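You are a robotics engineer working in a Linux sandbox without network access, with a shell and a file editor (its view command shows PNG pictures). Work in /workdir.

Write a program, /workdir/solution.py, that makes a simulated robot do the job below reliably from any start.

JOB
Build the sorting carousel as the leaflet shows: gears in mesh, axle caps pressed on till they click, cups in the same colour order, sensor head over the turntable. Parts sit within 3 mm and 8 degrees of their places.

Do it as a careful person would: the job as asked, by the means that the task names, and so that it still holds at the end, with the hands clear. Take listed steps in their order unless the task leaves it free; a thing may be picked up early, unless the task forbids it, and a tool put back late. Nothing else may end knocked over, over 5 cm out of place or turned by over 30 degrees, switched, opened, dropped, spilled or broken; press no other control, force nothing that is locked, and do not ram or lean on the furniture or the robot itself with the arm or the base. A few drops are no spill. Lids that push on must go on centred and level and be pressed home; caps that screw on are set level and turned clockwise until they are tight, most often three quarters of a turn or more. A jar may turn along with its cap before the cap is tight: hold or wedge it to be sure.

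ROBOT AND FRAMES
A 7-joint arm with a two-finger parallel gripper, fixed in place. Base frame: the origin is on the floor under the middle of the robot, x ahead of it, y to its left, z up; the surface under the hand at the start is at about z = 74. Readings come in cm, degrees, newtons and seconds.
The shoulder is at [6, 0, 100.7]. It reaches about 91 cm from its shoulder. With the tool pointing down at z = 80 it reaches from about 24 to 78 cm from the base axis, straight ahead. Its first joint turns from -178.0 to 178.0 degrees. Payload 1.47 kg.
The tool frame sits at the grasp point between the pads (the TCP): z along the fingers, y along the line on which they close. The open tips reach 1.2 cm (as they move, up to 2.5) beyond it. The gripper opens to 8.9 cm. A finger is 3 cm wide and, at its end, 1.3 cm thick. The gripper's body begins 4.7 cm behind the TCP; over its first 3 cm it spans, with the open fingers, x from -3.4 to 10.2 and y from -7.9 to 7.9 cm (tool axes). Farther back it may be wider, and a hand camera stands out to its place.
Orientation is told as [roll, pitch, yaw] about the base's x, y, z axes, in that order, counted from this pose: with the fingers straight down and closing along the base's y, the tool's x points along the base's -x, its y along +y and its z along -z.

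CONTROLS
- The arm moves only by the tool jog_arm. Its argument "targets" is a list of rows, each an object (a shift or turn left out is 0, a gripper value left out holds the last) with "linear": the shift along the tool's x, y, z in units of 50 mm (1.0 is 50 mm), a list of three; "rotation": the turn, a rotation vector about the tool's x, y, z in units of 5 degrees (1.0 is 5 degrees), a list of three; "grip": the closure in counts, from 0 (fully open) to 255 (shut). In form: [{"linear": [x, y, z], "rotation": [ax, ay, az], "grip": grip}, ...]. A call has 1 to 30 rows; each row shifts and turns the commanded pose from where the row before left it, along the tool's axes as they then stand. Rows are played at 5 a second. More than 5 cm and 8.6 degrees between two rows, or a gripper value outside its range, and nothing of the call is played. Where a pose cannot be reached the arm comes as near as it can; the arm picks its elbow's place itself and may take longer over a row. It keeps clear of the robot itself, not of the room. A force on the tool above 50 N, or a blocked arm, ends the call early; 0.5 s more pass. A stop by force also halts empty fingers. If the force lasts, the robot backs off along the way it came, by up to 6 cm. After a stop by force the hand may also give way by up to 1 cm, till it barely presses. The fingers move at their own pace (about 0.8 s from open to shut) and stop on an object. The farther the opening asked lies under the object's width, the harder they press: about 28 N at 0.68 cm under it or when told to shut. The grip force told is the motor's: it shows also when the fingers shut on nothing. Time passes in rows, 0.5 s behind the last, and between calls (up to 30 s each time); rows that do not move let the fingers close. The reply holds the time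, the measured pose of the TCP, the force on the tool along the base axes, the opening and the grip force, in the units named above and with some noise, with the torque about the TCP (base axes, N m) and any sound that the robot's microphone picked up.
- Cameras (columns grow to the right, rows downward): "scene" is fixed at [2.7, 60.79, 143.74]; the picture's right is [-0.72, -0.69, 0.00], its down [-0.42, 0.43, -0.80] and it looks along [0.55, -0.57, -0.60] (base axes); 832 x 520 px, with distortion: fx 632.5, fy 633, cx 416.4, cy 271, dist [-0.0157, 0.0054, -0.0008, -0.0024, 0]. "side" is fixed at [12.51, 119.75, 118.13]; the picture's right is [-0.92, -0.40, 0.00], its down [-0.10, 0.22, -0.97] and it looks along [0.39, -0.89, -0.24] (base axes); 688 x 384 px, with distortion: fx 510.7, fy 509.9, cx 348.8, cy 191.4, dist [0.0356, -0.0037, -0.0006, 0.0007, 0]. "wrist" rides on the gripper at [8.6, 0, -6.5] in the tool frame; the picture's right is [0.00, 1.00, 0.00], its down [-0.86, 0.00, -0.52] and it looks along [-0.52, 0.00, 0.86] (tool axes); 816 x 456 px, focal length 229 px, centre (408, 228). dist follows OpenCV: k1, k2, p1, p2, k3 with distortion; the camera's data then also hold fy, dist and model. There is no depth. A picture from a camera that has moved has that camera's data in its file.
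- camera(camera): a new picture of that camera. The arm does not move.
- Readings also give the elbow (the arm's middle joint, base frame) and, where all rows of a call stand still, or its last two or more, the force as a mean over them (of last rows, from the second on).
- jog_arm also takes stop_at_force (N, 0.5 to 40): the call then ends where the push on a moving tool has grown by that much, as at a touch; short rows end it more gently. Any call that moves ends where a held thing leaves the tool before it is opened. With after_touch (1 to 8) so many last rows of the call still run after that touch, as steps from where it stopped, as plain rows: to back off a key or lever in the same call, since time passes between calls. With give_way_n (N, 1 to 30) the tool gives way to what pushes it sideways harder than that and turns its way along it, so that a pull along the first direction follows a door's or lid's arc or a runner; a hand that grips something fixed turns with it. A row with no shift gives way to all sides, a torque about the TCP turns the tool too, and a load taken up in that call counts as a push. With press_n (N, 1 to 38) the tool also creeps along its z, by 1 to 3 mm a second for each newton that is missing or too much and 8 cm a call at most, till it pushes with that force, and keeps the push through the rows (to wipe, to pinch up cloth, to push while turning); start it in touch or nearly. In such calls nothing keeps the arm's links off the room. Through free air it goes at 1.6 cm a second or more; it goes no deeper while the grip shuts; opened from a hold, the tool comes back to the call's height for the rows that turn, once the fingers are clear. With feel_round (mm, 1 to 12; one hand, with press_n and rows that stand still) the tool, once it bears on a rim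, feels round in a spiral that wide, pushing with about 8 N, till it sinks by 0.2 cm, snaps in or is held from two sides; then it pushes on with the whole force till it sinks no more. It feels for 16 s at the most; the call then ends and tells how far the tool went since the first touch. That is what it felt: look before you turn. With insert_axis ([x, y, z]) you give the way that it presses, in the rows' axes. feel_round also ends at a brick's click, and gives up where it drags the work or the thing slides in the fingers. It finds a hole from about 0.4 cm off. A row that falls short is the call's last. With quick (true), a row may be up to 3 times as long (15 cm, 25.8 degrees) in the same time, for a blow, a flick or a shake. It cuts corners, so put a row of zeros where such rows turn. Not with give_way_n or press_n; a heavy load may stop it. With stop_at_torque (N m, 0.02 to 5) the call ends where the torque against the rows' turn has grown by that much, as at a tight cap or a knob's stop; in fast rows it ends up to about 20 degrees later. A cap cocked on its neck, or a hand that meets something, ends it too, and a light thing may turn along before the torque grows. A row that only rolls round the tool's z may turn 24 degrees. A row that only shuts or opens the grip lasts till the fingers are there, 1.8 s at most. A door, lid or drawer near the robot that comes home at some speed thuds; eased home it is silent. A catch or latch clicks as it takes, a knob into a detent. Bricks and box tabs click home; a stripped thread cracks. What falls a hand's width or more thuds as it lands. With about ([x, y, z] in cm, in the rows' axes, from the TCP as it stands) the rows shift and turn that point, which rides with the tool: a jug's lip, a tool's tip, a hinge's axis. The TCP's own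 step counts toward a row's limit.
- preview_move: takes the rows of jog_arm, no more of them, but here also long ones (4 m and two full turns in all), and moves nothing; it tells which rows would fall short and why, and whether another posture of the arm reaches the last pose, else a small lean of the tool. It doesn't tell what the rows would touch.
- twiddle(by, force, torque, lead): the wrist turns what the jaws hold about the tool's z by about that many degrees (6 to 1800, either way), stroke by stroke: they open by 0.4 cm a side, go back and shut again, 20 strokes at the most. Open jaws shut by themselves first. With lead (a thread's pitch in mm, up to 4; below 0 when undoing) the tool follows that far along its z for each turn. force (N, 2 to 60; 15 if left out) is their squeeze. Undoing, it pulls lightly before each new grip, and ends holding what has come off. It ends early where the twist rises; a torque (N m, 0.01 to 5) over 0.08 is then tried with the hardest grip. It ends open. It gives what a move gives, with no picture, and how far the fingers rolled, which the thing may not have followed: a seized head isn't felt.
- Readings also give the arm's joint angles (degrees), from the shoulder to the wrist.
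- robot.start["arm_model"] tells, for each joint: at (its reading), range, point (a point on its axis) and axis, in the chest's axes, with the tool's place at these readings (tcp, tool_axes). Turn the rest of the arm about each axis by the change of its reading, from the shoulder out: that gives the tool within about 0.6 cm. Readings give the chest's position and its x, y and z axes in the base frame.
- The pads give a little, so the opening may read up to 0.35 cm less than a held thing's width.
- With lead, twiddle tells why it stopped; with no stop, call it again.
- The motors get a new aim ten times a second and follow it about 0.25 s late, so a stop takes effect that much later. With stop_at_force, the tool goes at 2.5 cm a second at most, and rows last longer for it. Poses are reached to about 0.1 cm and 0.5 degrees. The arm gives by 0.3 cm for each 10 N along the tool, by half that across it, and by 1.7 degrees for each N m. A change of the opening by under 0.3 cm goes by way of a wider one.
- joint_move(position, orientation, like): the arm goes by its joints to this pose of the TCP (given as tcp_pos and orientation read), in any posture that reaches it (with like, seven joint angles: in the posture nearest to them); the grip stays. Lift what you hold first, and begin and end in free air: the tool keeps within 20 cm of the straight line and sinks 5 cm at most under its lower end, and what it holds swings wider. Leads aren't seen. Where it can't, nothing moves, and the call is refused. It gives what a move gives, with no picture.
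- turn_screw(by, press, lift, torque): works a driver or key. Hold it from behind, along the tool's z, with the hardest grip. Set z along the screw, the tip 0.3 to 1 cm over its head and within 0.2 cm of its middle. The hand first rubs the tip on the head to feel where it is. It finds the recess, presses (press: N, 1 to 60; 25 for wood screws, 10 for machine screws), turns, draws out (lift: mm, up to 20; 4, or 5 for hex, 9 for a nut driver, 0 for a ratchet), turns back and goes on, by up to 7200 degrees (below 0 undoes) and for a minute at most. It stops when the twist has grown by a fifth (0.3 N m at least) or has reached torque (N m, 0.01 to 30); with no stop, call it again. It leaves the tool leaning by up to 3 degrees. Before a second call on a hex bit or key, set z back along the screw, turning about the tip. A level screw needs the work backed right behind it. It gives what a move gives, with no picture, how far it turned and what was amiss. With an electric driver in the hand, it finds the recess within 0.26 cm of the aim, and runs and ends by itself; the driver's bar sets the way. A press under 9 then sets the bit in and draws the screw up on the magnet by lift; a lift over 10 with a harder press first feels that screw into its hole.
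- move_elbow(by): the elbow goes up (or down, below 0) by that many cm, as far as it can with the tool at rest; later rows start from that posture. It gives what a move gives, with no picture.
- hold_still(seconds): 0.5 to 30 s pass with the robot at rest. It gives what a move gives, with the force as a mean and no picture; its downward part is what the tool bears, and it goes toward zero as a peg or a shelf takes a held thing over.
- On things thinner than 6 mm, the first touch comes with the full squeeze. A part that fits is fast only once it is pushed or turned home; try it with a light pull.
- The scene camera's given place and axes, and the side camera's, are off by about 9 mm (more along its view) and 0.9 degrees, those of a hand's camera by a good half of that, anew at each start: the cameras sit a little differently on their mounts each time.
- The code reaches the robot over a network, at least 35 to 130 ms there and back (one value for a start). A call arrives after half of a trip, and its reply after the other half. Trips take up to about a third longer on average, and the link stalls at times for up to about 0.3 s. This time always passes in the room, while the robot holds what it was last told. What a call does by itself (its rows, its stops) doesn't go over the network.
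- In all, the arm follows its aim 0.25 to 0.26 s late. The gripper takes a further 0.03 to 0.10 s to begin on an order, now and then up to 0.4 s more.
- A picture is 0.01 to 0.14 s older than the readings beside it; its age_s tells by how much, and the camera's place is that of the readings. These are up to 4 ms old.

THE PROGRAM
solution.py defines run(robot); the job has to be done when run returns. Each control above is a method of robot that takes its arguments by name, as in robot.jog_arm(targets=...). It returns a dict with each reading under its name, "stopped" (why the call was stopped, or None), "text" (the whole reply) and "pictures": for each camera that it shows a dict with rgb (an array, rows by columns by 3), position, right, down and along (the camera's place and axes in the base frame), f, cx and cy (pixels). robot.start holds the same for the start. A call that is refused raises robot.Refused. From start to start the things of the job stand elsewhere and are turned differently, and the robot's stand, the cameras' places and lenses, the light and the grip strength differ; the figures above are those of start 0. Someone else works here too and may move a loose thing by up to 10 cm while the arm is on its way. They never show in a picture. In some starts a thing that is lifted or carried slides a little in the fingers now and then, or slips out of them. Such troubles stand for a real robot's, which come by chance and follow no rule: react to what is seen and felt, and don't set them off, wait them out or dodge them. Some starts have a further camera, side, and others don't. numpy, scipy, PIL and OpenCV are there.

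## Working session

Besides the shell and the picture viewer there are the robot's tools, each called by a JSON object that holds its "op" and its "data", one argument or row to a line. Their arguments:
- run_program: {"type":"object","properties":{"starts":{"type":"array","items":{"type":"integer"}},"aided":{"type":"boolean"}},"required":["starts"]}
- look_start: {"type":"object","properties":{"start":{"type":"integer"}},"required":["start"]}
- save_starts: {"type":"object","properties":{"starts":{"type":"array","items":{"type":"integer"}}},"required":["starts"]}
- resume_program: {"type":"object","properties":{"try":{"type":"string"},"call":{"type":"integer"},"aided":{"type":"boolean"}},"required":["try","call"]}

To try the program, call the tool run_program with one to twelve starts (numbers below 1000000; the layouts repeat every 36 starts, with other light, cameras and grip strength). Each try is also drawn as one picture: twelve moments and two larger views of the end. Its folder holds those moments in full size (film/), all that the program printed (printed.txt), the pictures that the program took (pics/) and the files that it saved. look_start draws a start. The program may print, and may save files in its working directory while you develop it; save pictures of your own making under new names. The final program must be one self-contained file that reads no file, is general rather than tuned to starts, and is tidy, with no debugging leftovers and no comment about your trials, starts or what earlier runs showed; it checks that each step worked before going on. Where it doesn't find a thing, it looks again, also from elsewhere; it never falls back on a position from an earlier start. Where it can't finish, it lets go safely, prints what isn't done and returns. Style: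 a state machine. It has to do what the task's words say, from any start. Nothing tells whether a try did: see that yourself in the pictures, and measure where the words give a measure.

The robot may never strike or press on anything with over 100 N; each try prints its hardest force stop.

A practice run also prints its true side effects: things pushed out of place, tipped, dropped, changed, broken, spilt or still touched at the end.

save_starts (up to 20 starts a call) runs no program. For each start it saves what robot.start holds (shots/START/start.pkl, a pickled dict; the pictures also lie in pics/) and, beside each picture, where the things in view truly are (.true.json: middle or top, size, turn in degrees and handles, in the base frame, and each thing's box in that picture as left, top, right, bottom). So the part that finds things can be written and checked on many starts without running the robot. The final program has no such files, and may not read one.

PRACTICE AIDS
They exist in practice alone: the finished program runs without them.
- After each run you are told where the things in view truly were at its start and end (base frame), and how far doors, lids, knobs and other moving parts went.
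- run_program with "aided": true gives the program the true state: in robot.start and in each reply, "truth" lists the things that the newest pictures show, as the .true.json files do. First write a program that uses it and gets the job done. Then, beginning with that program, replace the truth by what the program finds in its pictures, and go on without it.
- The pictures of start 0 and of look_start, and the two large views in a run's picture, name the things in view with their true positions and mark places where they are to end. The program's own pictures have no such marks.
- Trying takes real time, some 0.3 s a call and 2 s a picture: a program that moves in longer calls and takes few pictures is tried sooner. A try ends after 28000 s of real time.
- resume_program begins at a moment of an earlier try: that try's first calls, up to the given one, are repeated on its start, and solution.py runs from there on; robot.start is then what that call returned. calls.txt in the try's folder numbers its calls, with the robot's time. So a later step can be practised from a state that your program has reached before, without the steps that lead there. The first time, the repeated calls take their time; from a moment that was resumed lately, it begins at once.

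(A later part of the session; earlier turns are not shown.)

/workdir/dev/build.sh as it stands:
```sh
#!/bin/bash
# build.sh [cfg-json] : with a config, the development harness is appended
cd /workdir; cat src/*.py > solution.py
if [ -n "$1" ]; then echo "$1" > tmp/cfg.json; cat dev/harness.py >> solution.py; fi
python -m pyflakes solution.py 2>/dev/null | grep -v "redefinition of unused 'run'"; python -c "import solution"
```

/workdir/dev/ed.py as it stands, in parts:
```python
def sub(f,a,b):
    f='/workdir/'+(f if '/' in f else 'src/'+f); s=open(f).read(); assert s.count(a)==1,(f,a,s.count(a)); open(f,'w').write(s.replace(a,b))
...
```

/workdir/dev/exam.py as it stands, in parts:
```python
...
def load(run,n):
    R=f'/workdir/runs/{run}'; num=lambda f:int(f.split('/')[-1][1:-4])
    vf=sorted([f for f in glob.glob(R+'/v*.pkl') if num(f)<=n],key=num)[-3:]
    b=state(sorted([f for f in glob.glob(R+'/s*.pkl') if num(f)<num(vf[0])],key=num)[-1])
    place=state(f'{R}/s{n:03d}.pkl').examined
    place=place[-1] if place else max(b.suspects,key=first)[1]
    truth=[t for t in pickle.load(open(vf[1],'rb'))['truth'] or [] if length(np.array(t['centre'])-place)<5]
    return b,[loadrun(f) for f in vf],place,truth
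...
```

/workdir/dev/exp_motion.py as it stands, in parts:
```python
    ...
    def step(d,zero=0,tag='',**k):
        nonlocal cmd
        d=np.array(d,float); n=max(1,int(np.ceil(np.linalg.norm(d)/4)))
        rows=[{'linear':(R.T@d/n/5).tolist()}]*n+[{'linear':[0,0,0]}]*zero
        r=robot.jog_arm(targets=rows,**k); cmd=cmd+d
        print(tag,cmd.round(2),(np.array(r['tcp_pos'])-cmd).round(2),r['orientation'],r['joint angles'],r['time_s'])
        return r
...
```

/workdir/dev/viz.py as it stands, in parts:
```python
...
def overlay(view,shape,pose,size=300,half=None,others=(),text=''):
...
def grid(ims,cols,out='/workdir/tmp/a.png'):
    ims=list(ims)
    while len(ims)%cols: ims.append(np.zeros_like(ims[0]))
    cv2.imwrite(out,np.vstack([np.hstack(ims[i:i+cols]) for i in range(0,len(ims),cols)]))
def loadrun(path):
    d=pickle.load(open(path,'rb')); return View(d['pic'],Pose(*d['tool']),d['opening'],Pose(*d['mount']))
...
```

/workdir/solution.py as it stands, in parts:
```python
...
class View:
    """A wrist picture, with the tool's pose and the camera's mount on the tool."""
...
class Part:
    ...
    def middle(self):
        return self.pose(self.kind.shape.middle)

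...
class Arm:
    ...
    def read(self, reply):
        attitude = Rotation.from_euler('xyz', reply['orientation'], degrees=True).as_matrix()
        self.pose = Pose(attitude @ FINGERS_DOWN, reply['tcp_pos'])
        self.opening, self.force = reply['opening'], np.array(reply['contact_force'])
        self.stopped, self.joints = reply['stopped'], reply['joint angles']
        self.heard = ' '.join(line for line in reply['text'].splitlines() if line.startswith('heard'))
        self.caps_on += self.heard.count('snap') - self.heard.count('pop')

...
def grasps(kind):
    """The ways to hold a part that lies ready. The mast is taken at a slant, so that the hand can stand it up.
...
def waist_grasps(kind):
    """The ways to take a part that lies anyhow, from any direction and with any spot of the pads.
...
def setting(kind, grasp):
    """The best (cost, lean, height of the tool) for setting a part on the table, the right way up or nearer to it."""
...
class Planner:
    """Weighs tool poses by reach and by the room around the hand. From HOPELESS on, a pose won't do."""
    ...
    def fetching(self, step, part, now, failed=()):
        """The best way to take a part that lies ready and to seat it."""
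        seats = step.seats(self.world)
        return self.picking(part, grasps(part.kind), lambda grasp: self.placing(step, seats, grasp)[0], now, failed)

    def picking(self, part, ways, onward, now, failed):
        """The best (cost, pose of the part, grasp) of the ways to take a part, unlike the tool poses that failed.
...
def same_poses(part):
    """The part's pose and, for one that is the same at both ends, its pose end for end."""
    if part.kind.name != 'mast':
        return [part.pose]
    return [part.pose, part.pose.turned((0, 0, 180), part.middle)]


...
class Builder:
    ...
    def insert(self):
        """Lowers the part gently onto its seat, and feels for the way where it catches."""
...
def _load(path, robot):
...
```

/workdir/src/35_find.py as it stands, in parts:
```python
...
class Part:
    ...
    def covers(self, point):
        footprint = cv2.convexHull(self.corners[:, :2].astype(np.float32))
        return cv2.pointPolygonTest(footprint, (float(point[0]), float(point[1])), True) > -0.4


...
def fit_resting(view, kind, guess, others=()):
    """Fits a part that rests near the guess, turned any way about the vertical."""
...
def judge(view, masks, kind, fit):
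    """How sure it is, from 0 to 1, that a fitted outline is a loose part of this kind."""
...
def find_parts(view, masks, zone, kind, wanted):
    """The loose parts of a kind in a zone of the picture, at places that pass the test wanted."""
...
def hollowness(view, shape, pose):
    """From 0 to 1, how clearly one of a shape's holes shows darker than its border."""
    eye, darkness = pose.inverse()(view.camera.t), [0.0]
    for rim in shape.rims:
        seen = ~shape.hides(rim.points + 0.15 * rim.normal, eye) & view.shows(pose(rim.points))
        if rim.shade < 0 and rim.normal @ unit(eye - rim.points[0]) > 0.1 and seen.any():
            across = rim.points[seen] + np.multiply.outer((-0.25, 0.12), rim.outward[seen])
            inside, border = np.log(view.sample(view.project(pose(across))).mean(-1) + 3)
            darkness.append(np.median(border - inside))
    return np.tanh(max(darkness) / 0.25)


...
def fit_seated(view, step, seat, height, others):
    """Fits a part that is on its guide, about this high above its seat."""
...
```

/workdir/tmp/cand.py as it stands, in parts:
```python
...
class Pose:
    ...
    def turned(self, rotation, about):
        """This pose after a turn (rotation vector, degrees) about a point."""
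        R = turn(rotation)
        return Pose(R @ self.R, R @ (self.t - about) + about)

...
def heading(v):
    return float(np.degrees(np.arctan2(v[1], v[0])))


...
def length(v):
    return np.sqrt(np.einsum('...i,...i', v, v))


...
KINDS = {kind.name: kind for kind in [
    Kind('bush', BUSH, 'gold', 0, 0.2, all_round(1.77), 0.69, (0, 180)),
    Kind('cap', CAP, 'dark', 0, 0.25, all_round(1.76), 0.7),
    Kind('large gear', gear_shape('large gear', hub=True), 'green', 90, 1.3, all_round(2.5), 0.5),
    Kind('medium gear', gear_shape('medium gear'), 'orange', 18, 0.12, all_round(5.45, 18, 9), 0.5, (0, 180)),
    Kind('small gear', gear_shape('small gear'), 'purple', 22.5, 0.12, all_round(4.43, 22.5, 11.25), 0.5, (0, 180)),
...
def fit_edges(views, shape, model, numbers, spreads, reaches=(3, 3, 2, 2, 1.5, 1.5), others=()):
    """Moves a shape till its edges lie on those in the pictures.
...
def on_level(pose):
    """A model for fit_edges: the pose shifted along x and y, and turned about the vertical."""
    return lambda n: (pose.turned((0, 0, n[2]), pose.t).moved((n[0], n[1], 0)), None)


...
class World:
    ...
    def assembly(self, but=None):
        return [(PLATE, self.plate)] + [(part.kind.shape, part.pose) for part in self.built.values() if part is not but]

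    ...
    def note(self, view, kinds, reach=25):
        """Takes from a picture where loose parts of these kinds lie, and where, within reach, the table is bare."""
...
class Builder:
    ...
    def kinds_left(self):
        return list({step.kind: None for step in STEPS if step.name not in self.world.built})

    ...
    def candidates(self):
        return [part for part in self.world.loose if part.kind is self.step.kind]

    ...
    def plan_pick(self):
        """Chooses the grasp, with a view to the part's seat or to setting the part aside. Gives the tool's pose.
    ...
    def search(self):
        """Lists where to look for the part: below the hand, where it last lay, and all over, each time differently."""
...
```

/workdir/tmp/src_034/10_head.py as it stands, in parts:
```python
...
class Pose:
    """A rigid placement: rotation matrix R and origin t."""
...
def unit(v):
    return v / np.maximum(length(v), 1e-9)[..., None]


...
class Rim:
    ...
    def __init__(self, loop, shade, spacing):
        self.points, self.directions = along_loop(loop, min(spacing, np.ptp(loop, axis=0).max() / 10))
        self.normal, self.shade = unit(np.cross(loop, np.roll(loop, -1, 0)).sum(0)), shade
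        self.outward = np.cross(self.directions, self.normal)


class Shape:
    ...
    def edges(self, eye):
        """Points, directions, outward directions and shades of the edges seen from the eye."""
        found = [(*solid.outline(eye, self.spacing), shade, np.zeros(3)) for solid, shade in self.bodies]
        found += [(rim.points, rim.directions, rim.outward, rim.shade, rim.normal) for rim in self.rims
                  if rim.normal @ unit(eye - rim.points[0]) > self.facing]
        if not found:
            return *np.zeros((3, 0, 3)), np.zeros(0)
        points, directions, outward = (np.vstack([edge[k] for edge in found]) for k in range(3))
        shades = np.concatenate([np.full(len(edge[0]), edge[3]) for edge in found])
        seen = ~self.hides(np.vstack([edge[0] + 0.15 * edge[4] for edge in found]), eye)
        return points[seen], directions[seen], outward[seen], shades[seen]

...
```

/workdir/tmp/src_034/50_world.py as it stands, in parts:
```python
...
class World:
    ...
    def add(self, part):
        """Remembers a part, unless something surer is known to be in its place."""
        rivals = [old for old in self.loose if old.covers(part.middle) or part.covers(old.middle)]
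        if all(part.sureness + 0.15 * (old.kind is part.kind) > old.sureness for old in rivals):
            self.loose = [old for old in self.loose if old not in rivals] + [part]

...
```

```bash
cd /workdir; for f in runs/038_start64/log.txt runs/038_start69/log.txt; do echo == $f; grep -B14 -A8 -m1 "did not get there (None)" $f | cut -c1-260; done; grep -B8 -A3 "not clear" runs/038_start69/log.txt | cut -c1-240
```

```text
== runs/038_start64/log.txt
insert [yellow cup] ->364 cpu 0.0 gap 0.05
align [yellow cup] ->364 cpu 0.0 
    #365 jog_ 1  t 789.7 [63.1, -4.92, 82.98] err [0.01 0.01 0.05] F [0.1, 0.5, 1.2] o 4.61 j37 7.3 -47.9 J [-11, 29, 7, 102, -5, 50, -48] 0.8s mean force: [-0.12, -0.19, 0.49]
    #366 jog_ 5  t 791.3 [63.07, -4.74, 87.9] err [-0.02  0.19  0.12] F [-0.3, -0.4, 0.8] o 4.61 j37 7.7 -48.2 J [-11, 25, 8, 99, -4, 56, -48] 0.8s 
    #367 jog_ 1  t 792.7 [63.07, -4.74, 87.89] err [-0.01  0.08  0.06] F [0.3, -0.5, -0.7] o 8.88 j37 7.7 -48.2 J [-11, 25, 8, 99, -4, 56, -48] 0.5s mean force: [0.06, -0.06, 0.04]
release [yellow cup] ->367 cpu 0.0 
    #368 camera off [ 0.07 -0.04  0.  ] 1.2s
check [yellow cup] ->368 cpu 0.4 match [0.89, 0.44, 0.26] n=264 [ 0.12  0.01  0.13  0.05  0.94 -0.  ]
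next_step [mast] ->368 cpu 0.0 
inspect [mast] ->368 cpu 0.0 
choose [mast] ->368 cpu 0.0 
    #369 jog_ 30 {'stop_at_force': 10} t 801.9 [60.65, -6.94, 88.68] err [-0.08 -0.09 -0.05] F [0.5, -1.2, 0.3] o 2.78 j37 35.5 -159.3 J [-42, 62, 36, 57, 16, 104, -159] 2.7s 
    #370 jog_ 16 {'stop_at_force': 10} t 806.0 [59.41, -15.21, 88.43] err [ 4.93 28.27  6.68] F [0.4, -0.1, -0.1] o 2.78 j37 34.1 -150.7 J [-38, 79, 34, 22, 12, 124, -151] 1.5s out of reach, approached as far as the arm can: row 3 (row 3: the arm is stretched;
approach [mast] ->370 cpu 1.3 [ 49.82 -31.05  74.7 ] yaw -69.5 sure 0.93 cost 63.57 lean 60 twist -148
TROUBLE the arm did not get there (None)
    #371 jog_ 3  t 807.2 [59.3, -15.05, 88.6] err [-0.1   0.16  0.02] F [-0.6, 0.1, -0.8] o 2.78 j37 41.2 -149.6 J [-42, 76, 41, 30, 7, 121, -150] 0.8s 
    #372 jog_ 1  t 808.6 [59.3, -15.05, 88.6] err [-0.05  0.08  0.  ] F [-0.5, -0.3, 0.5] o 8.9 j37 41.2 -149.6 J [-42, 76, 41, 30, 7, 121, -150] 0.5s mean force: [0.0, 0.12, 0.07]
recover [mast] ->372 cpu 0.0 
search [mast] ->372 cpu 0.3 
    #373 jog_ 30  t 815.7 [56.73, -11.87, 88.19] err [-0.04  0.09 -0.06] F [-0.7, 0.3, 0.4] o 8.9 j37 10.3 -5.0 J [-26, 20, 10, 105, 6, 62, -5] 2.3s 
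    #374 jog_ 9  t 818.1 [56.21, -11.1, 87.71] err [ 0.07  0.08 -0.07] F [0.3, 0.3, 0.8] o 8.9 j37 4.3 39.4 J [-16, 14, 4, 115, -2, 51, 39] 1.1s 
    #375 camera off [-0.06 -0.04 -0.04] 2.9s
scan [mast] ->375 cpu 1.6 
== runs/038_start69/log.txt
    #353 jog_ 6 {'stop_at_force': 7} t 729.6 [57.87, -9.8, 83.0] err [-0.04  0.04  0.18] F [-1.9, -0.1, 5.6] o 3.92 j37 36.2 -40.8 J [-44, 25, 36, 113, -20, 47, -41] 1.5s 
insert [yellow cup] ->353 cpu 0.0 gap -0.04
align [yellow cup] ->353 cpu 0.0 
    #354 jog_ 1  t 731.0 [57.85, -9.79, 82.99] err [-0.06  0.05  0.17] F [0.3, -0.7, -0.4] o 4.67 j37 36.2 -40.7 J [-44, 25, 36, 113, -20, 48, -41] 1.3s mean force: [-0.11, 0.17, 0.46]
    #355 jog_ 5  t 732.6 [57.96, -9.77, 87.78] err [ 0.05  0.07 -0.  ] F [0.0, -0.4, 0.4] o 4.67 j37 38.2 -43.6 J [-46, 21, 38, 111, -16, 54, -44] 0.6s 
    #356 jog_ 1  t 733.7 [57.95, -9.77, 87.78] err [0.01 0.03 0.01] F [0.0, 0.6, -0.3] o 8.87 j37 38.2 -43.6 J [-46, 21, 38, 111, -16, 54, -44] 0.4s mean force: [0.02, -0.03, 0.06]
release [yellow cup] ->356 cpu 0.0 
    #357 camera off [0.11 0.02 0.02] 1.1s
check [yellow cup] ->357 cpu 0.4 match [0.84, 0.84, 0.24] n=259 [ 0.06  0.02  0.15 -0.44  0.6  -0.  ]
next_step [mast] ->357 cpu 0.0 
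inspect [mast] ->357 cpu 0.0 
choose [mast] ->357 cpu 0.0 
    #358 jog_ 28 {'stop_at_force': 10} t 744.5 [51.79, -30.79, 88.82] err [ 3.17 12.39  7.07] F [0.1, 0.3, 0.2] o 2.81 j37 31.2 -123.1 J [-45, 72, 31, 21, -14, 126, -123] 3.4s out of reach, approached as far as the arm can: row 15 (row 15: the arm is stretched
approach [mast] ->358 cpu 1.0 [ 41.27 -33.1   74.7 ] yaw -53.9 sure 0.92 cost 67.14 lean 60 twist -170
TROUBLE the arm did not get there (None)
    #359 jog_ 3  t 745.7 [51.76, -30.78, 88.85] err [-0.03  0.01  0.03] F [-1.2, 0.1, -0.3] o 2.81 j37 31.2 -123.0 J [-45, 72, 31, 22, -14, 126, -123] 0.7s mean force: [0.03, 0.0, 0.1]
    #360 jog_ 1  t 747.1 [51.76, -30.78, 88.84] err [-0.03  0.01  0.02] F [-0.9, 0.7, -0.3] o 8.87 j37 31.2 -123.0 J [-45, 72, 31, 22, -14, 126, -123] 0.5s mean force: [-0.21, 0.04, -0.01]
recover [mast] ->360 cpu 0.0 
search [mast] ->360 cpu 0.3 
    #361 jog_ 30  t 754.0 [50.12, -26.4, 87.68] err [ 0.09 -0.1  -0.14] F [-0.6, 0.4, 0.3] o 8.87 j37 1.1 31.5 J [-32, 15, 1, 113, 0, 53, 32] 2.1s 
    #362 jog_ 3  t 755.2 [49.98, -26.13, 87.87] err [ 0.02 -0.02  0.09] F [-0.4, 0.4, 0.4] o 8.87 j37 0.4 38.1 J [-31, 14, 0, 115, 0, 51, 38] 0.5s 
    #363 camera off [ 0.01 -0.09  0.01] 1.0s
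scan [mast] ->363 cpu 1.8 
    #370 jog_ 19  t 776.8 [41.72, -33.96, 87.79] err [ 0.08 -0.12  0.01] F [0.3, -0.5, 0.5] o 8.87 j37 -17.9 124.3 J [-26, 11, -18, 120, 4, 50, 124] 1.4s 
    #371 camera off [-0.07  0.    0.03] 1.0s
examine [mast] ->371 cpu 16.4 sure 0.97 at [ 22.69 -19.77   0.7 ] askew 0 low 0.00
inspect [mast] ->371 cpu 0.0 
choose [mast] ->371 cpu 0.0 
    #372 jog_ 27  t 798.8 [42.25, -34.67, 82.1] err [-0.05 -0.12  0.06] F [-0.4, 0.3, -0.1] o 2.89 j37 -2.2 6.9 J [-43, 30, -2, 99, 4, 69, 7] 5.8s 
    #373 camera off [ 0.06 -0.08 -0.03] 1.5s
approach [mast] ->373 cpu 1.7 [ 41.13 -33.2   74.7 ] yaw 121.5 sure 0.17 cost 11.61 lean 18ASIDE twist -165
TROUBLE the part is not clear to see
    #374 jog_ 6  t 801.3 [42.32, -34.68, 88.27] err [ 0.04 -0.06  0.15] F [-0.6, -1.4, 0.3] o 2.89 j37 -2.7 7.3 J [-43, 25, -3, 96, 4, 77, 7] 0.9s 
    #375 jog_ 1  t 802.6 [42.32, -34.68, 88.25] err [ 0.01 -0.04  0.05] F [0.4, 0.8, 0.3] o 8.83 j37 -2.6 7.3 J [-43, 25, -3, 96, 4, 77, 7] 0.5s mean force: [-0.26, -0.15, -0.05]
recover [mast] ->375 cpu 0.0 
```

```bash
cd /workdir; ls runs/038_start64/s36*.pkl runs/038_start69/s35*.pkl; cat > tmp/q1.py <<'E'
import sys; sys.path.insert(0,'/workdir')
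from solution import *
from solution import _load
for f in ['runs/038_start64/s368.pkl','runs/038_start69/s357.pkl']:
    b,state,n=_load(f,None)
    print(f,state,b.step.name,b.part and (b.part.middle,b.part.pose.R.round(2).tolist()))
    for p in b.world.loose: print('  ',p.kind.name,p.middle,round(p.sureness,2),round(p.distance), p is b.part)
    pl=Planner(b.world,b.part)
    c,pose,g=pl.fetching(b.step,b.part,b.arm.aim); print('fetch',c)
    kind=b.step.kind
    c,pose,g=pl.picking(b.part,[*grasps(kind),*waist_grasps(kind)],lambda g:setting(kind,g)[0],b.arm.aim,()); print('aside',c)
E
python tmp/q1.py
```

```text
runs/038_start64/s360.pkl
runs/038_start64/s362.pkl
runs/038_start64/s364.pkl
runs/038_start64/s367.pkl
runs/038_start64/s368.pkl
runs/038_start69/s350.pkl
runs/038_start69/s353.pkl
runs/038_start69/s356.pkl
runs/038_start69/s357.pkl
runs/038_start69/s358.pkl
runs/038_start64/s368.pkl approach mast (array([ 49.82, -31.05,  74.7 ]), [[-0.0, -0.94, -0.35], [0.0, -0.35, 0.94], [-1.0, 0.0, 0.0]])
   mast [ 49.82 -31.05  74.7 ] 0.93 38 True
   sensor head [ 57.75 -34.34  75.21] 0.97 28 False
   mast [ 48.75 -32.06  74.7 ] 0.48 19 False
fetch 63.569552326286285
aside 63.702885659619625
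runs/038_start69/s357.pkl approach mast (array([ 41.27, -33.1 ,  74.7 ]), [[-0.0, -0.81, -0.59], [0.0, -0.59, 0.81], [-1.0, 0.0, 0.0]])
   mast [ 41.27 -33.1   74.7 ] 0.92 35 True
   sensor head [ 46.98 -47.82  75.21] 0.97 27 False
   mast [ 40.07 -33.79  74.7 ] 0.59 19 False
fetch 67.139348750231
aside 67.27268208356433
```

```bash
cd /workdir; cat dev/viz.py | head -60; cat > tmp/q2.py <<'E'
import sys,glob,pickle; sys.path.insert(0,'/workdir')
from solution import *
from solution import _load
for run in ['038_start64','038_start69']:
    prev=None
    for f in sorted(glob.glob(f'runs/{run}/s*.pkl')):
        b,state,n=_load(f,None)
        if b.world:
            m=[(p.middle.round(1).tolist()[:2],round(p.sureness,2),round(p.distance)) for p in b.world.loose if p.kind.name=='mast']
            if m!=prev: print(run,n,state,b.step and b.step.name,m)
            prev=m
E
python tmp/q2.py
```

```text
import sys; sys.path.insert(0,'/workdir'); sys.path.insert(0,'/workdir/dev')
import pickle, numpy as np, cv2
import solution as S
from solution import *
np.set_printoptions(suppress=True,linewidth=200,precision=3)
def mkview(pic,mount,opening=8.87):
    C=Rotation.from_matrix(np.stack([pic['right'],pic['down'],pic['along']],1)).as_matrix()
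    return View(pic,Pose(C,pic['position'])@GIVEN_MOUNT.inverse(),opening,mount)
def loadv(run,names,mount): return [mkview(pickle.load(open(f'{run}/{n}.pkl','rb'))['pic'],mount) for n in names]
def overlay(view,shape,pose,size=300,half=None,others=(),text=''):
    own,nrm,sh=view.edges(shape,pose,others)
    px=view.project(pose(shape.corners)); c=(px.min(0)+px.max(0))/2; half=half or min(300,np.ptp(px,axis=0).max()/2*1.15+4)
    k=size/2/half
    M=np.array([[k,0,size/2-k*c[0]],[0,k,size/2-k*c[1]]])
    im=cv2.warpAffine(view.rgb,M,(size,size),flags=cv2.INTER_CUBIC).clip(0,255).astype(np.uint8)[:,:,::-1].copy()
    if len(own):
        q=view.project(pose(own)); m,w,_=view.nearest_edges(q,nrm,sh,1.5)
        for p,mm,ww in zip(q*k+M[:,2],m,w):
            cv2.circle(im,tuple((p*16).astype(int)),12,(255,255,0) if abs(mm)<.8 and ww>.25 else (255,0,255),-1,cv2.LINE_AA,4)
    cv2.putText(im,text,(2,12),0,0.4,(0,0,255),1,cv2.LINE_AA)
    return im
def grid(ims,cols,out='/workdir/tmp/a.png'):
    ims=list(ims)
    while len(ims)%cols: ims.append(np.zeros_like(ims[0]))
    cv2.imwrite(out,np.vstack([np.hstack(ims[i:i+cols]) for i in range(0,len(ims),cols)]))
def loadrun(path):
    d=pickle.load(open(path,'rb')); return View(d['pic'],Pose(*d['tool']),d['opening'],Pose(*d['mount']))
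def crop(view,point,half=80,size=400,text=''):
    c=view.project(np.array(point,float)); k=size/2/half
    M=np.array([[k,0,size/2-k*c[0]],[0,k,size/2-k*c[1]]])
    im=cv2.warpAffine(view.rgb,M,(size,size),flags=cv2.INTER_CUBIC).clip(0,255).astype(np.uint8)[:,:,::-1].copy()
    cv2.putText(im,text,(2,12),0,0.4,(0,0,255),1,cv2.LINE_AA); return im
def state(path):
    return S._load(path,None)[0]
038_start64 11 survey None []
038_start64 23 approach bush for the large gear [([49.8, -31.0], 0.93, 38)]
038_start64 237 pick crank [([49.8, -31.0], 0.93, 38), ([48.8, -32.1], np.float64(0.48), 19)]
038_start64 372 scan mast [([48.8, -32.1], np.float64(0.48), 19)]
038_start64 377 examine mast []
038_start64 383 approach mast [([49.8, -31.0], np.float64(0.97), 20)]
038_start64 385 pick mast [([49.8, -31.1], 0.99, 20)]
038_start64 389 carry mast []
038_start69 11 survey None []
038_start69 23 approach bush for the large gear [([41.3, -33.1], 0.92, 35)]
038_start69 229 pick crank [([41.3, -33.1], 0.92, 35), ([40.1, -33.8], np.float64(0.59), 19)]
038_start69 360 scan mast [([40.1, -33.8], np.float64(0.59), 19)]
038_start69 365 examine mast []
038_start69 371 approach mast [([41.2, -33.1], np.float64(0.97), 20)]
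038_start69 373 recover mast []
038_start69 403 approach mast [([61.0, -36.3], np.float64(0.97), 22)]
038_start69 405 pick mast [([61.0, -36.3], 0.99, 22)]
038_start69 412 carry mast []
```

```bash
cd /workdir; cat > tmp/q3.py <<'E'
import sys,glob; sys.path.insert(0,'/workdir/dev')
from viz import *
ims=[]; k=KINDS['mast']
for run,sn,vs in [('038_start64',23,[237]),('038_start69',23,[229]),('038_start69',371,[373])]:
    b=state(f'runs/{run}/s{sn:03d}.pkl'); m=[p for p in b.world.loose if p.kind is k][0]
    for vn in vs:
        v=loadrun(f'runs/{run}/v{vn:03d}.pkl')
        masks=b.world.note(v,())
        true=fit_edges([v],k.shape,on_level(m.pose),np.zeros(3),(0.5,0.5,5))
        ims.append(overlay(v,k.shape,true.pose,450,text=f'{run} {vn} from known {true.match:.2f} {judge(v,masks,k,true):.2f}'))
        f=fit_resting(v,k,m.pose)
        ims.append(overlay(v,k.shape,f.pose,450,text=f'resting {f.match:.2f} {judge(v,masks,k,f):.2f}'))
        ps=find_parts(v,masks,np.ones_like(v.open_view),k,lambda p:length(p-m.middle)<5)
        ims.append(overlay(v,k.shape,ps[0].pose if ps else m.pose,450,text=f'found {[round(p.sureness,2) for p in ps]}'))
grid(ims,3)
E
python tmp/q3.py
```

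```text
(no output)
```

View /workdir/tmp/a.png

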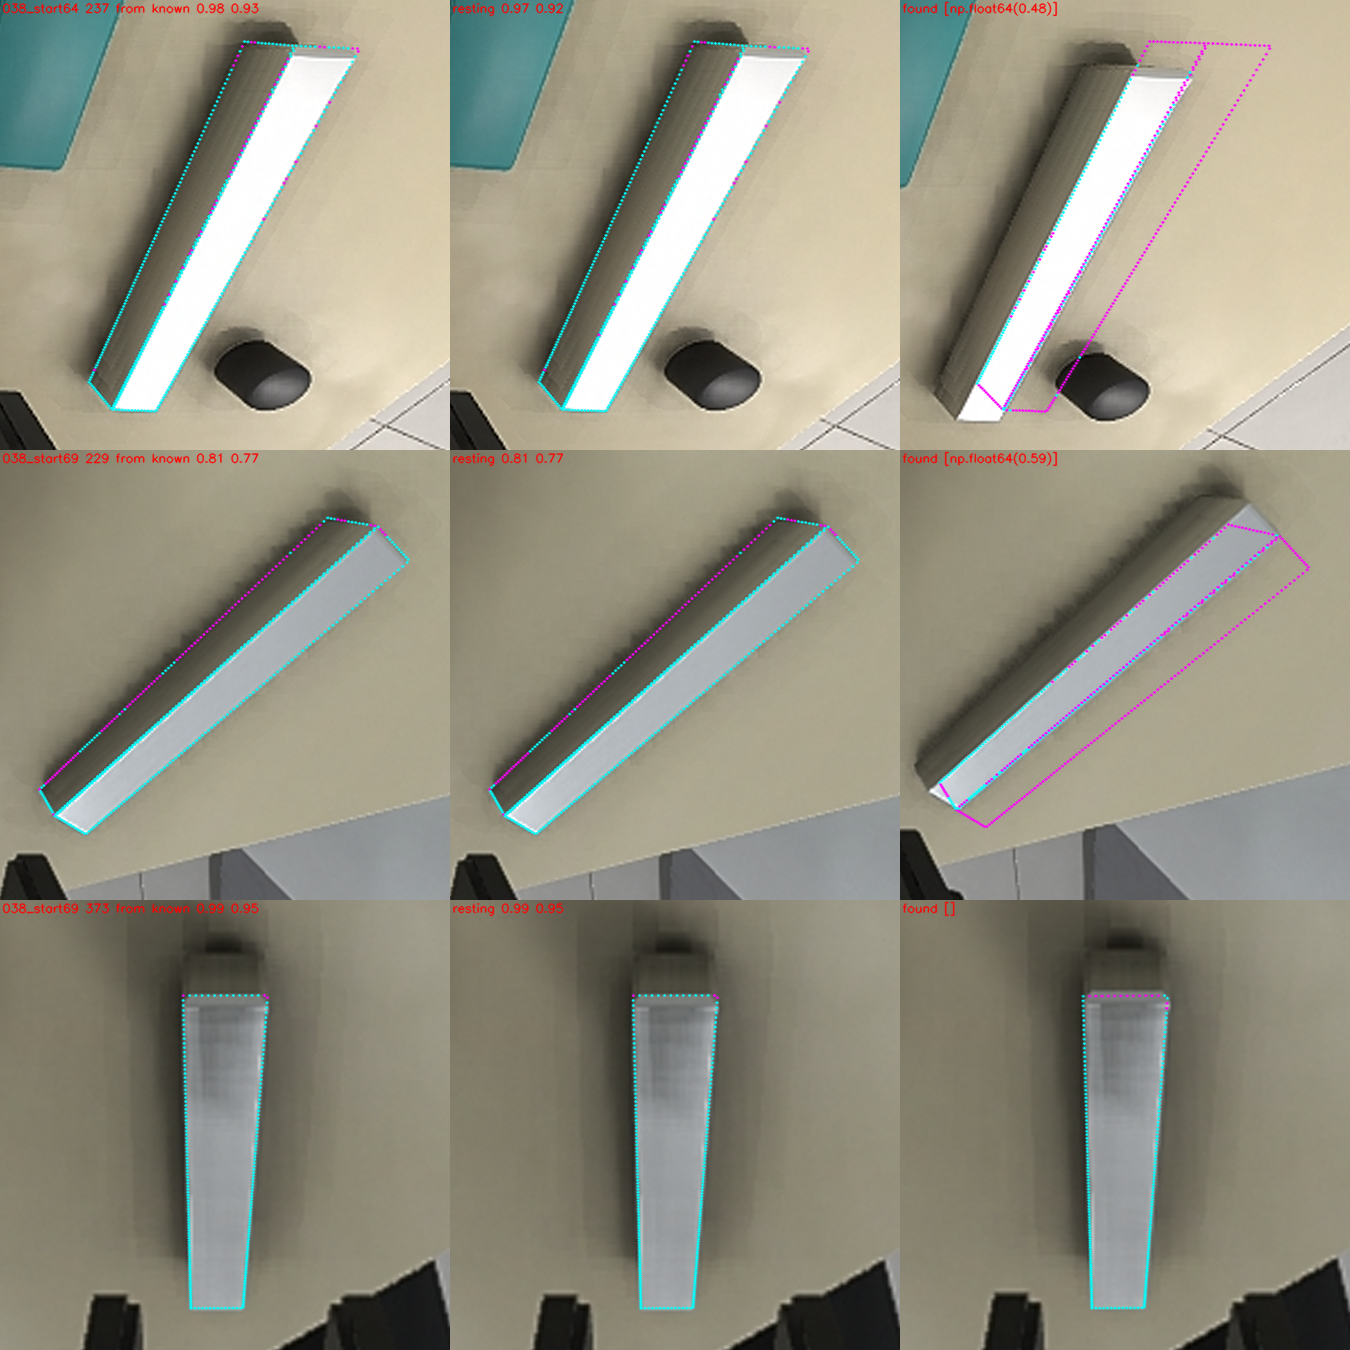

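```bash
cd /workdir; cat > tmp/q4.py <<'E'
import sys,glob; sys.path.insert(0,'/workdir/dev')
from viz import *
k=KINDS['mast']
b=state('runs/038_start69/s371.pkl'); print(b.part.pose.R,b.part.pose.t,b.part.sureness)
b.plan_pick(); print(b.part.pose.R,b.part.pose.t)
v=loadrun('runs/038_start69/v373.pkl')
masks=b.world.note(v,b.kinds_left())
for p in b.world.loose: print(p.kind.name,p.middle,p.sureness,p is b.part, heading(p.pose.R[:,2]))
part=b.candidates()[0]
f=fit_resting(v,k,part.pose,b.world.assembly()); print(f.match,judge(v,masks,k,f),f.pose.yaw,f.numbers)
for a in range(0,12,1):
    g=part.pose.turned((0,0,a-6),part.middle)
    f=fit_resting(v,k,g,b.world.assembly()); print(a-6,round(f.match,2),f.pose.yaw)
E
python tmp/q4.py
```

```text
[[-0.    -0.808 -0.59 ]
 [ 0.    -0.59   0.808]
 [-1.     0.     0.   ]] [ 44.215 -37.172  74.7  ] 0.9691629955947136
[[ 0.     0.808  0.59 ]
 [-0.     0.59  -0.808]
 [-1.     0.     0.   ]] [ 38.2   -28.934  74.7  ]
sensor head [ 46.984 -47.816  75.21 ] 0.9676258992805755 False 0.0
mast [ 41.207 -33.053  74.7  ] 0.9691629955947136 True -53.86631664938183
0.22466960352422907 0.16683964886651861 121.53652908642724 [0.162 0.016 1.403]
-6 0.15 114.24129918850886
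-5 0.15 115.60952814631386
-4 0.15 115.74997240544455
-3 0.17 116.87348087802228
-2 0.21 118.069574232945
-1 0.2 119.37963055943766
0 0.22 121.53652908642724
1 0.63 125.73816282749348
2 0.99 126.05046202131604
3 0.99 126.0514532997862
4 0.99 126.05256719294471
5 0.99 126.05365679230083
```

```bash
cd /workdir; python - <<'E'
import sys; sys.path.insert(0,'dev')
from ed import sub
sub('src/10_head.py','''        self.outward = np.cross(self.directions, self.normal)
''','''        self.middle, self.outward = self.points.mean(0), np.cross(self.directions, self.normal)

    def faces(self, eye, squareness):
        return self.normal @ unit(eye - self.middle) > squareness
''')
sub('src/10_head.py','''        found += [(rim.points, rim.directions, rim.outward, rim.shade, rim.normal) for rim in self.rims
                  if rim.normal @ unit(eye - rim.points[0]) > self.facing]
''','''        found += [(rim.points, rim.directions, rim.outward, rim.shade, rim.normal) for rim in self.rims
                  if rim.faces(eye, self.facing)]
''')
sub('src/35_find.py','rim.normal @ unit(eye - rim.points[0]) > 0.1 and','rim.faces(eye, 0.1) and')
sub('src/50_world.py','''        """Remembers a part, unless something surer is known to be in its place."""
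        rivals = [old for old in self.loose if old.covers(part.middle) or part.covers(old.middle)]
''','''        """Remembers a part, unless something surer is known to be in its place, or its like right beside it."""
        beside = 0.9 * np.ptp(part.kind.shape.corners, axis=0).max()
        rivals = [old for old in self.loose if old.covers(part.middle) or part.covers(old.middle)
                  or old.kind is part.kind and length(old.middle - part.middle) < beside]
''')
E
dev/build.sh '{}'; cat tmp/solution_036.py dev/harness.py > tmp/old_h.py
cat > dev/regress.py <<'E'
"""Offline: old and new fits on the saved views of harness runs, for some steps."""
import sys,glob,re,pickle,importlib.util,numpy as np,cv2
from multiprocessing import Pool
def mod(p,n):
    s=importlib.util.spec_from_file_location(n,p); m=importlib.util.module_from_spec(s); s.loader.exec_module(m); return m
O,N=mod('tmp/old_h.py','O'),mod('solution.py','N')
def view(S,f):
    d=pickle.load(open(f,'rb')); return S.View(d['pic'],S.Pose(*d['tool']),d['opening'],S.Pose(*d['mount']))
def one(run):
    cv2.setNumThreads(1); out=[]
    log=open(f'{run}/log.txt').read()
    for state,name,n in re.findall(r'^(approach|check) \[(.*?)\] ->(\d+)',log,re.M):
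        if name not in sys.argv[1].split(','): continue
        n=int(n); row=[]
        try:
            for S in (O,N):
                prev=max(int(f[-7:-4]) for f in glob.glob(f'{run}/s*.pkl') if int(f[-7:-4])<n)
                b=S._load(f'{run}/s{prev:03d}.pkl',None)[0]; v=view(S,f'{run}/v{n:03d}.pkl')
                if state=='approach':
                    masks=b.world.note(v,()); r=[]
                    for pose in S.same_poses(b.part):
                        f=S.fit_resting(v,b.part.kind,pose,b.world.assembly()); r+=[S.judge(v,masks,b.part.kind,f)]
                    row.append((r,f.pose(b.part.kind.shape.middle)))
                else:
                    fs=[S.fit_seated(v,b.step,b.seat,h,b.world.assembly(but=b.world.built[name])) for h in (0,.5,1)]
                    row.append(([f.match for f in fs],fs[0].pose.t))
        except Exception as e:
            out.append(f'{run[5:]} {state} {name} {n} skip {type(e).__name__}'); continue
        a,c=np.array(row[0][0]),np.array(row[1][0]); d=np.linalg.norm(row[0][1]-row[1][1])
        out.append(f'{run[5:]} {state} {name} {n} {a.round(2)} -> {c.round(2)} moved {d:.2f}'+(' *' if abs(a-c).max()>0.04 or d>0.05 else ''))
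    return out
if __name__=='__main__':
    with Pool(2) as p:
        for ls in p.imap(one,sys.argv[2:]):
            for l in ls: print(l)
E
export OMP_NUM_THREADS=1 OPENBLAS_NUM_THREADS=1; time python dev/regress.py mast runs/033_* runs/034_* runs/038_* > tmp/reg.txt; wc -l tmp/reg.txt; grep -E '\*|skip' tmp/reg.txt
```

```text
53 tmp/reg.txt
038_start64 approach mast 370 skip FileNotFoundError
038_start69 approach mast 358 skip FileNotFoundError
038_start69 approach mast 373 [0.95 0.17] -> [0.95 0.95] moved 0.13 *
real	0m44.789s
user	1m20.132s
sys	0m2.272s
```

```bash
cd /workdir; export OMP_NUM_THREADS=1 OPENBLAS_NUM_THREADS=1; time python dev/regress.py "bush for the large gear,large gear,small gear,pinion,cap for the medium gear,cap for the pinion,turntable,crank,red cup,sensor head" runs/034_start{29,85,86,88,89,92} runs/038_* > tmp/reg.txt; wc -l tmp/reg.txt; grep -E '\*|skip' tmp/reg.txt
cat > dev/regress2.py <<'E'
"""Offline: the list of loose parts after each note of the saved views, old and new."""
import sys,glob,re,numpy as np,cv2
sys.path.insert(0,'dev')
from regress import O,N,view,Pool
def one(run):
    cv2.setNumThreads(1); res=[]
    log=open(f'{run}/log.txt').read()
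    a=int(re.search(r'^calibrate .*?->(\d+)',log,re.M)[1]); z=int(re.search(r'^survey .*?->(\d+)',log,re.M)[1])
    for S in (O,N):
        b=S._load(f'{run}/s{a:03d}.pkl',None)[0]
        for f in sorted(glob.glob(f'{run}/v*.pkl')):
            if a<int(f[-7:-4])<=z: b.world.note(view(S,f),b.kinds_left(),np.inf)
        res.append({(p.kind.name,*p.middle[:2].round(0).tolist()):round(float(p.sureness),2) for p in b.world.loose})
    return f'{run[5:]} {len(res[0])} -> {len(res[1])} lost { {k:v for k,v in res[0].items() if k not in res[1]} } new { {k:v for k,v in res[1].items() if k not in res[0]} }'
if __name__=='__main__':
    with Pool(2) as p:
        for l in p.imap(one,sys.argv[1:]): print(l)
E
time python dev/regress2.py runs/034_* runs/038_*
```

```text
160 tmp/reg.txt
034_start29 20 -> 20 lost {} new {}
034_start34 20 -> 20 lost {} new {}
034_start85 20 -> 20 lost {} new {}
034_start86 20 -> 20 lost {} new {}
034_start87 20 -> 20 lost {} new {}
034_start88 20 -> 20 lost {} new {}
034_start89 20 -> 20 lost {} new {}
034_start90 20 -> 20 lost {} new {}
034_start91 20 -> 20 lost {} new {}
034_start92 20 -> 20 lost {} new {}
034_start93 20 -> 20 lost {} new {}
034_start94 20 -> 20 lost {} new {}
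038_start64 20 -> 20 lost {} new {}
038_start69 20 -> 20 lost {} new {}
real	1m19.804s
user	2m26.287s
sys	0m6.468s

real	6m32.301s
user	12m27.264s
sys	0m5.491s
```

```bash
cd /workdir; dev/build.sh; awk 'length>120' solution.py | wc -l; python -c "import solution; print('ok')"; grep -nE "open\(|pickle|imwrite|truth|np\.save|json|harness" solution.py; diff tmp/solution_036.py solution.py; md5sum solution.py; cp solution.py tmp/solution_039.py
```

```text
0
ok
171c171,174
<         self.outward = np.cross(self.directions, self.normal)
---
>         self.middle, self.outward = self.points.mean(0), np.cross(self.directions, self.normal)
> 
>     def faces(self, eye, squareness):
>         return self.normal @ unit(eye - self.middle) > squareness
198c201
<                   if rim.normal @ unit(eye - rim.points[0]) > self.facing]
---
>                   if rim.faces(eye, self.facing)]
573,574c576,578
<     spreads = (2, 2, 3, 1, 1, 1, 1, 1, 1)
<     rough = fit_edges(views, PLATE_OUTLINE, model, np.zeros(9), spreads, (40, 40, 30, 30, 20, 20, 14, 10, 6, 4, 3))
---
>     spreads, reaches = (2, 2, 3, 1, 1, 1, 1, 1, 1), (40, 40, 30, 30, 20, 20, 14, 10, 6, 4, 3)
>     rough = max((fit_edges(views, PLATE_OUTLINE, model, yaw * np.eye(9)[2], spreads, reaches) for yaw in (0, -3, 3)),
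>                 key=lambda fit: fit.match)
760c764
<         if rim.shade < 0 and rim.normal @ unit(eye - rim.points[0]) > 0.1 and seen.any():
---
>         if rim.shade < 0 and rim.faces(eye, 0.1) and seen.any():
1236,1237c1240,1243
<         """Remembers a part, unless something surer is known to be in its place."""
<         rivals = [old for old in self.loose if old.covers(part.middle) or part.covers(old.middle)]
---
>         """Remembers a part, unless something surer is known to be in its place, or its like right beside it."""
>         beside = 0.9 * np.ptp(part.kind.shape.corners, axis=0).max()
>         rivals = [old for old in self.loose if old.covers(part.middle) or part.covers(old.middle)
>                   or old.kind is part.kind and length(old.middle - part.middle) < beside]
53a153c080c1d20ff556742947f530ed  solution.py
```

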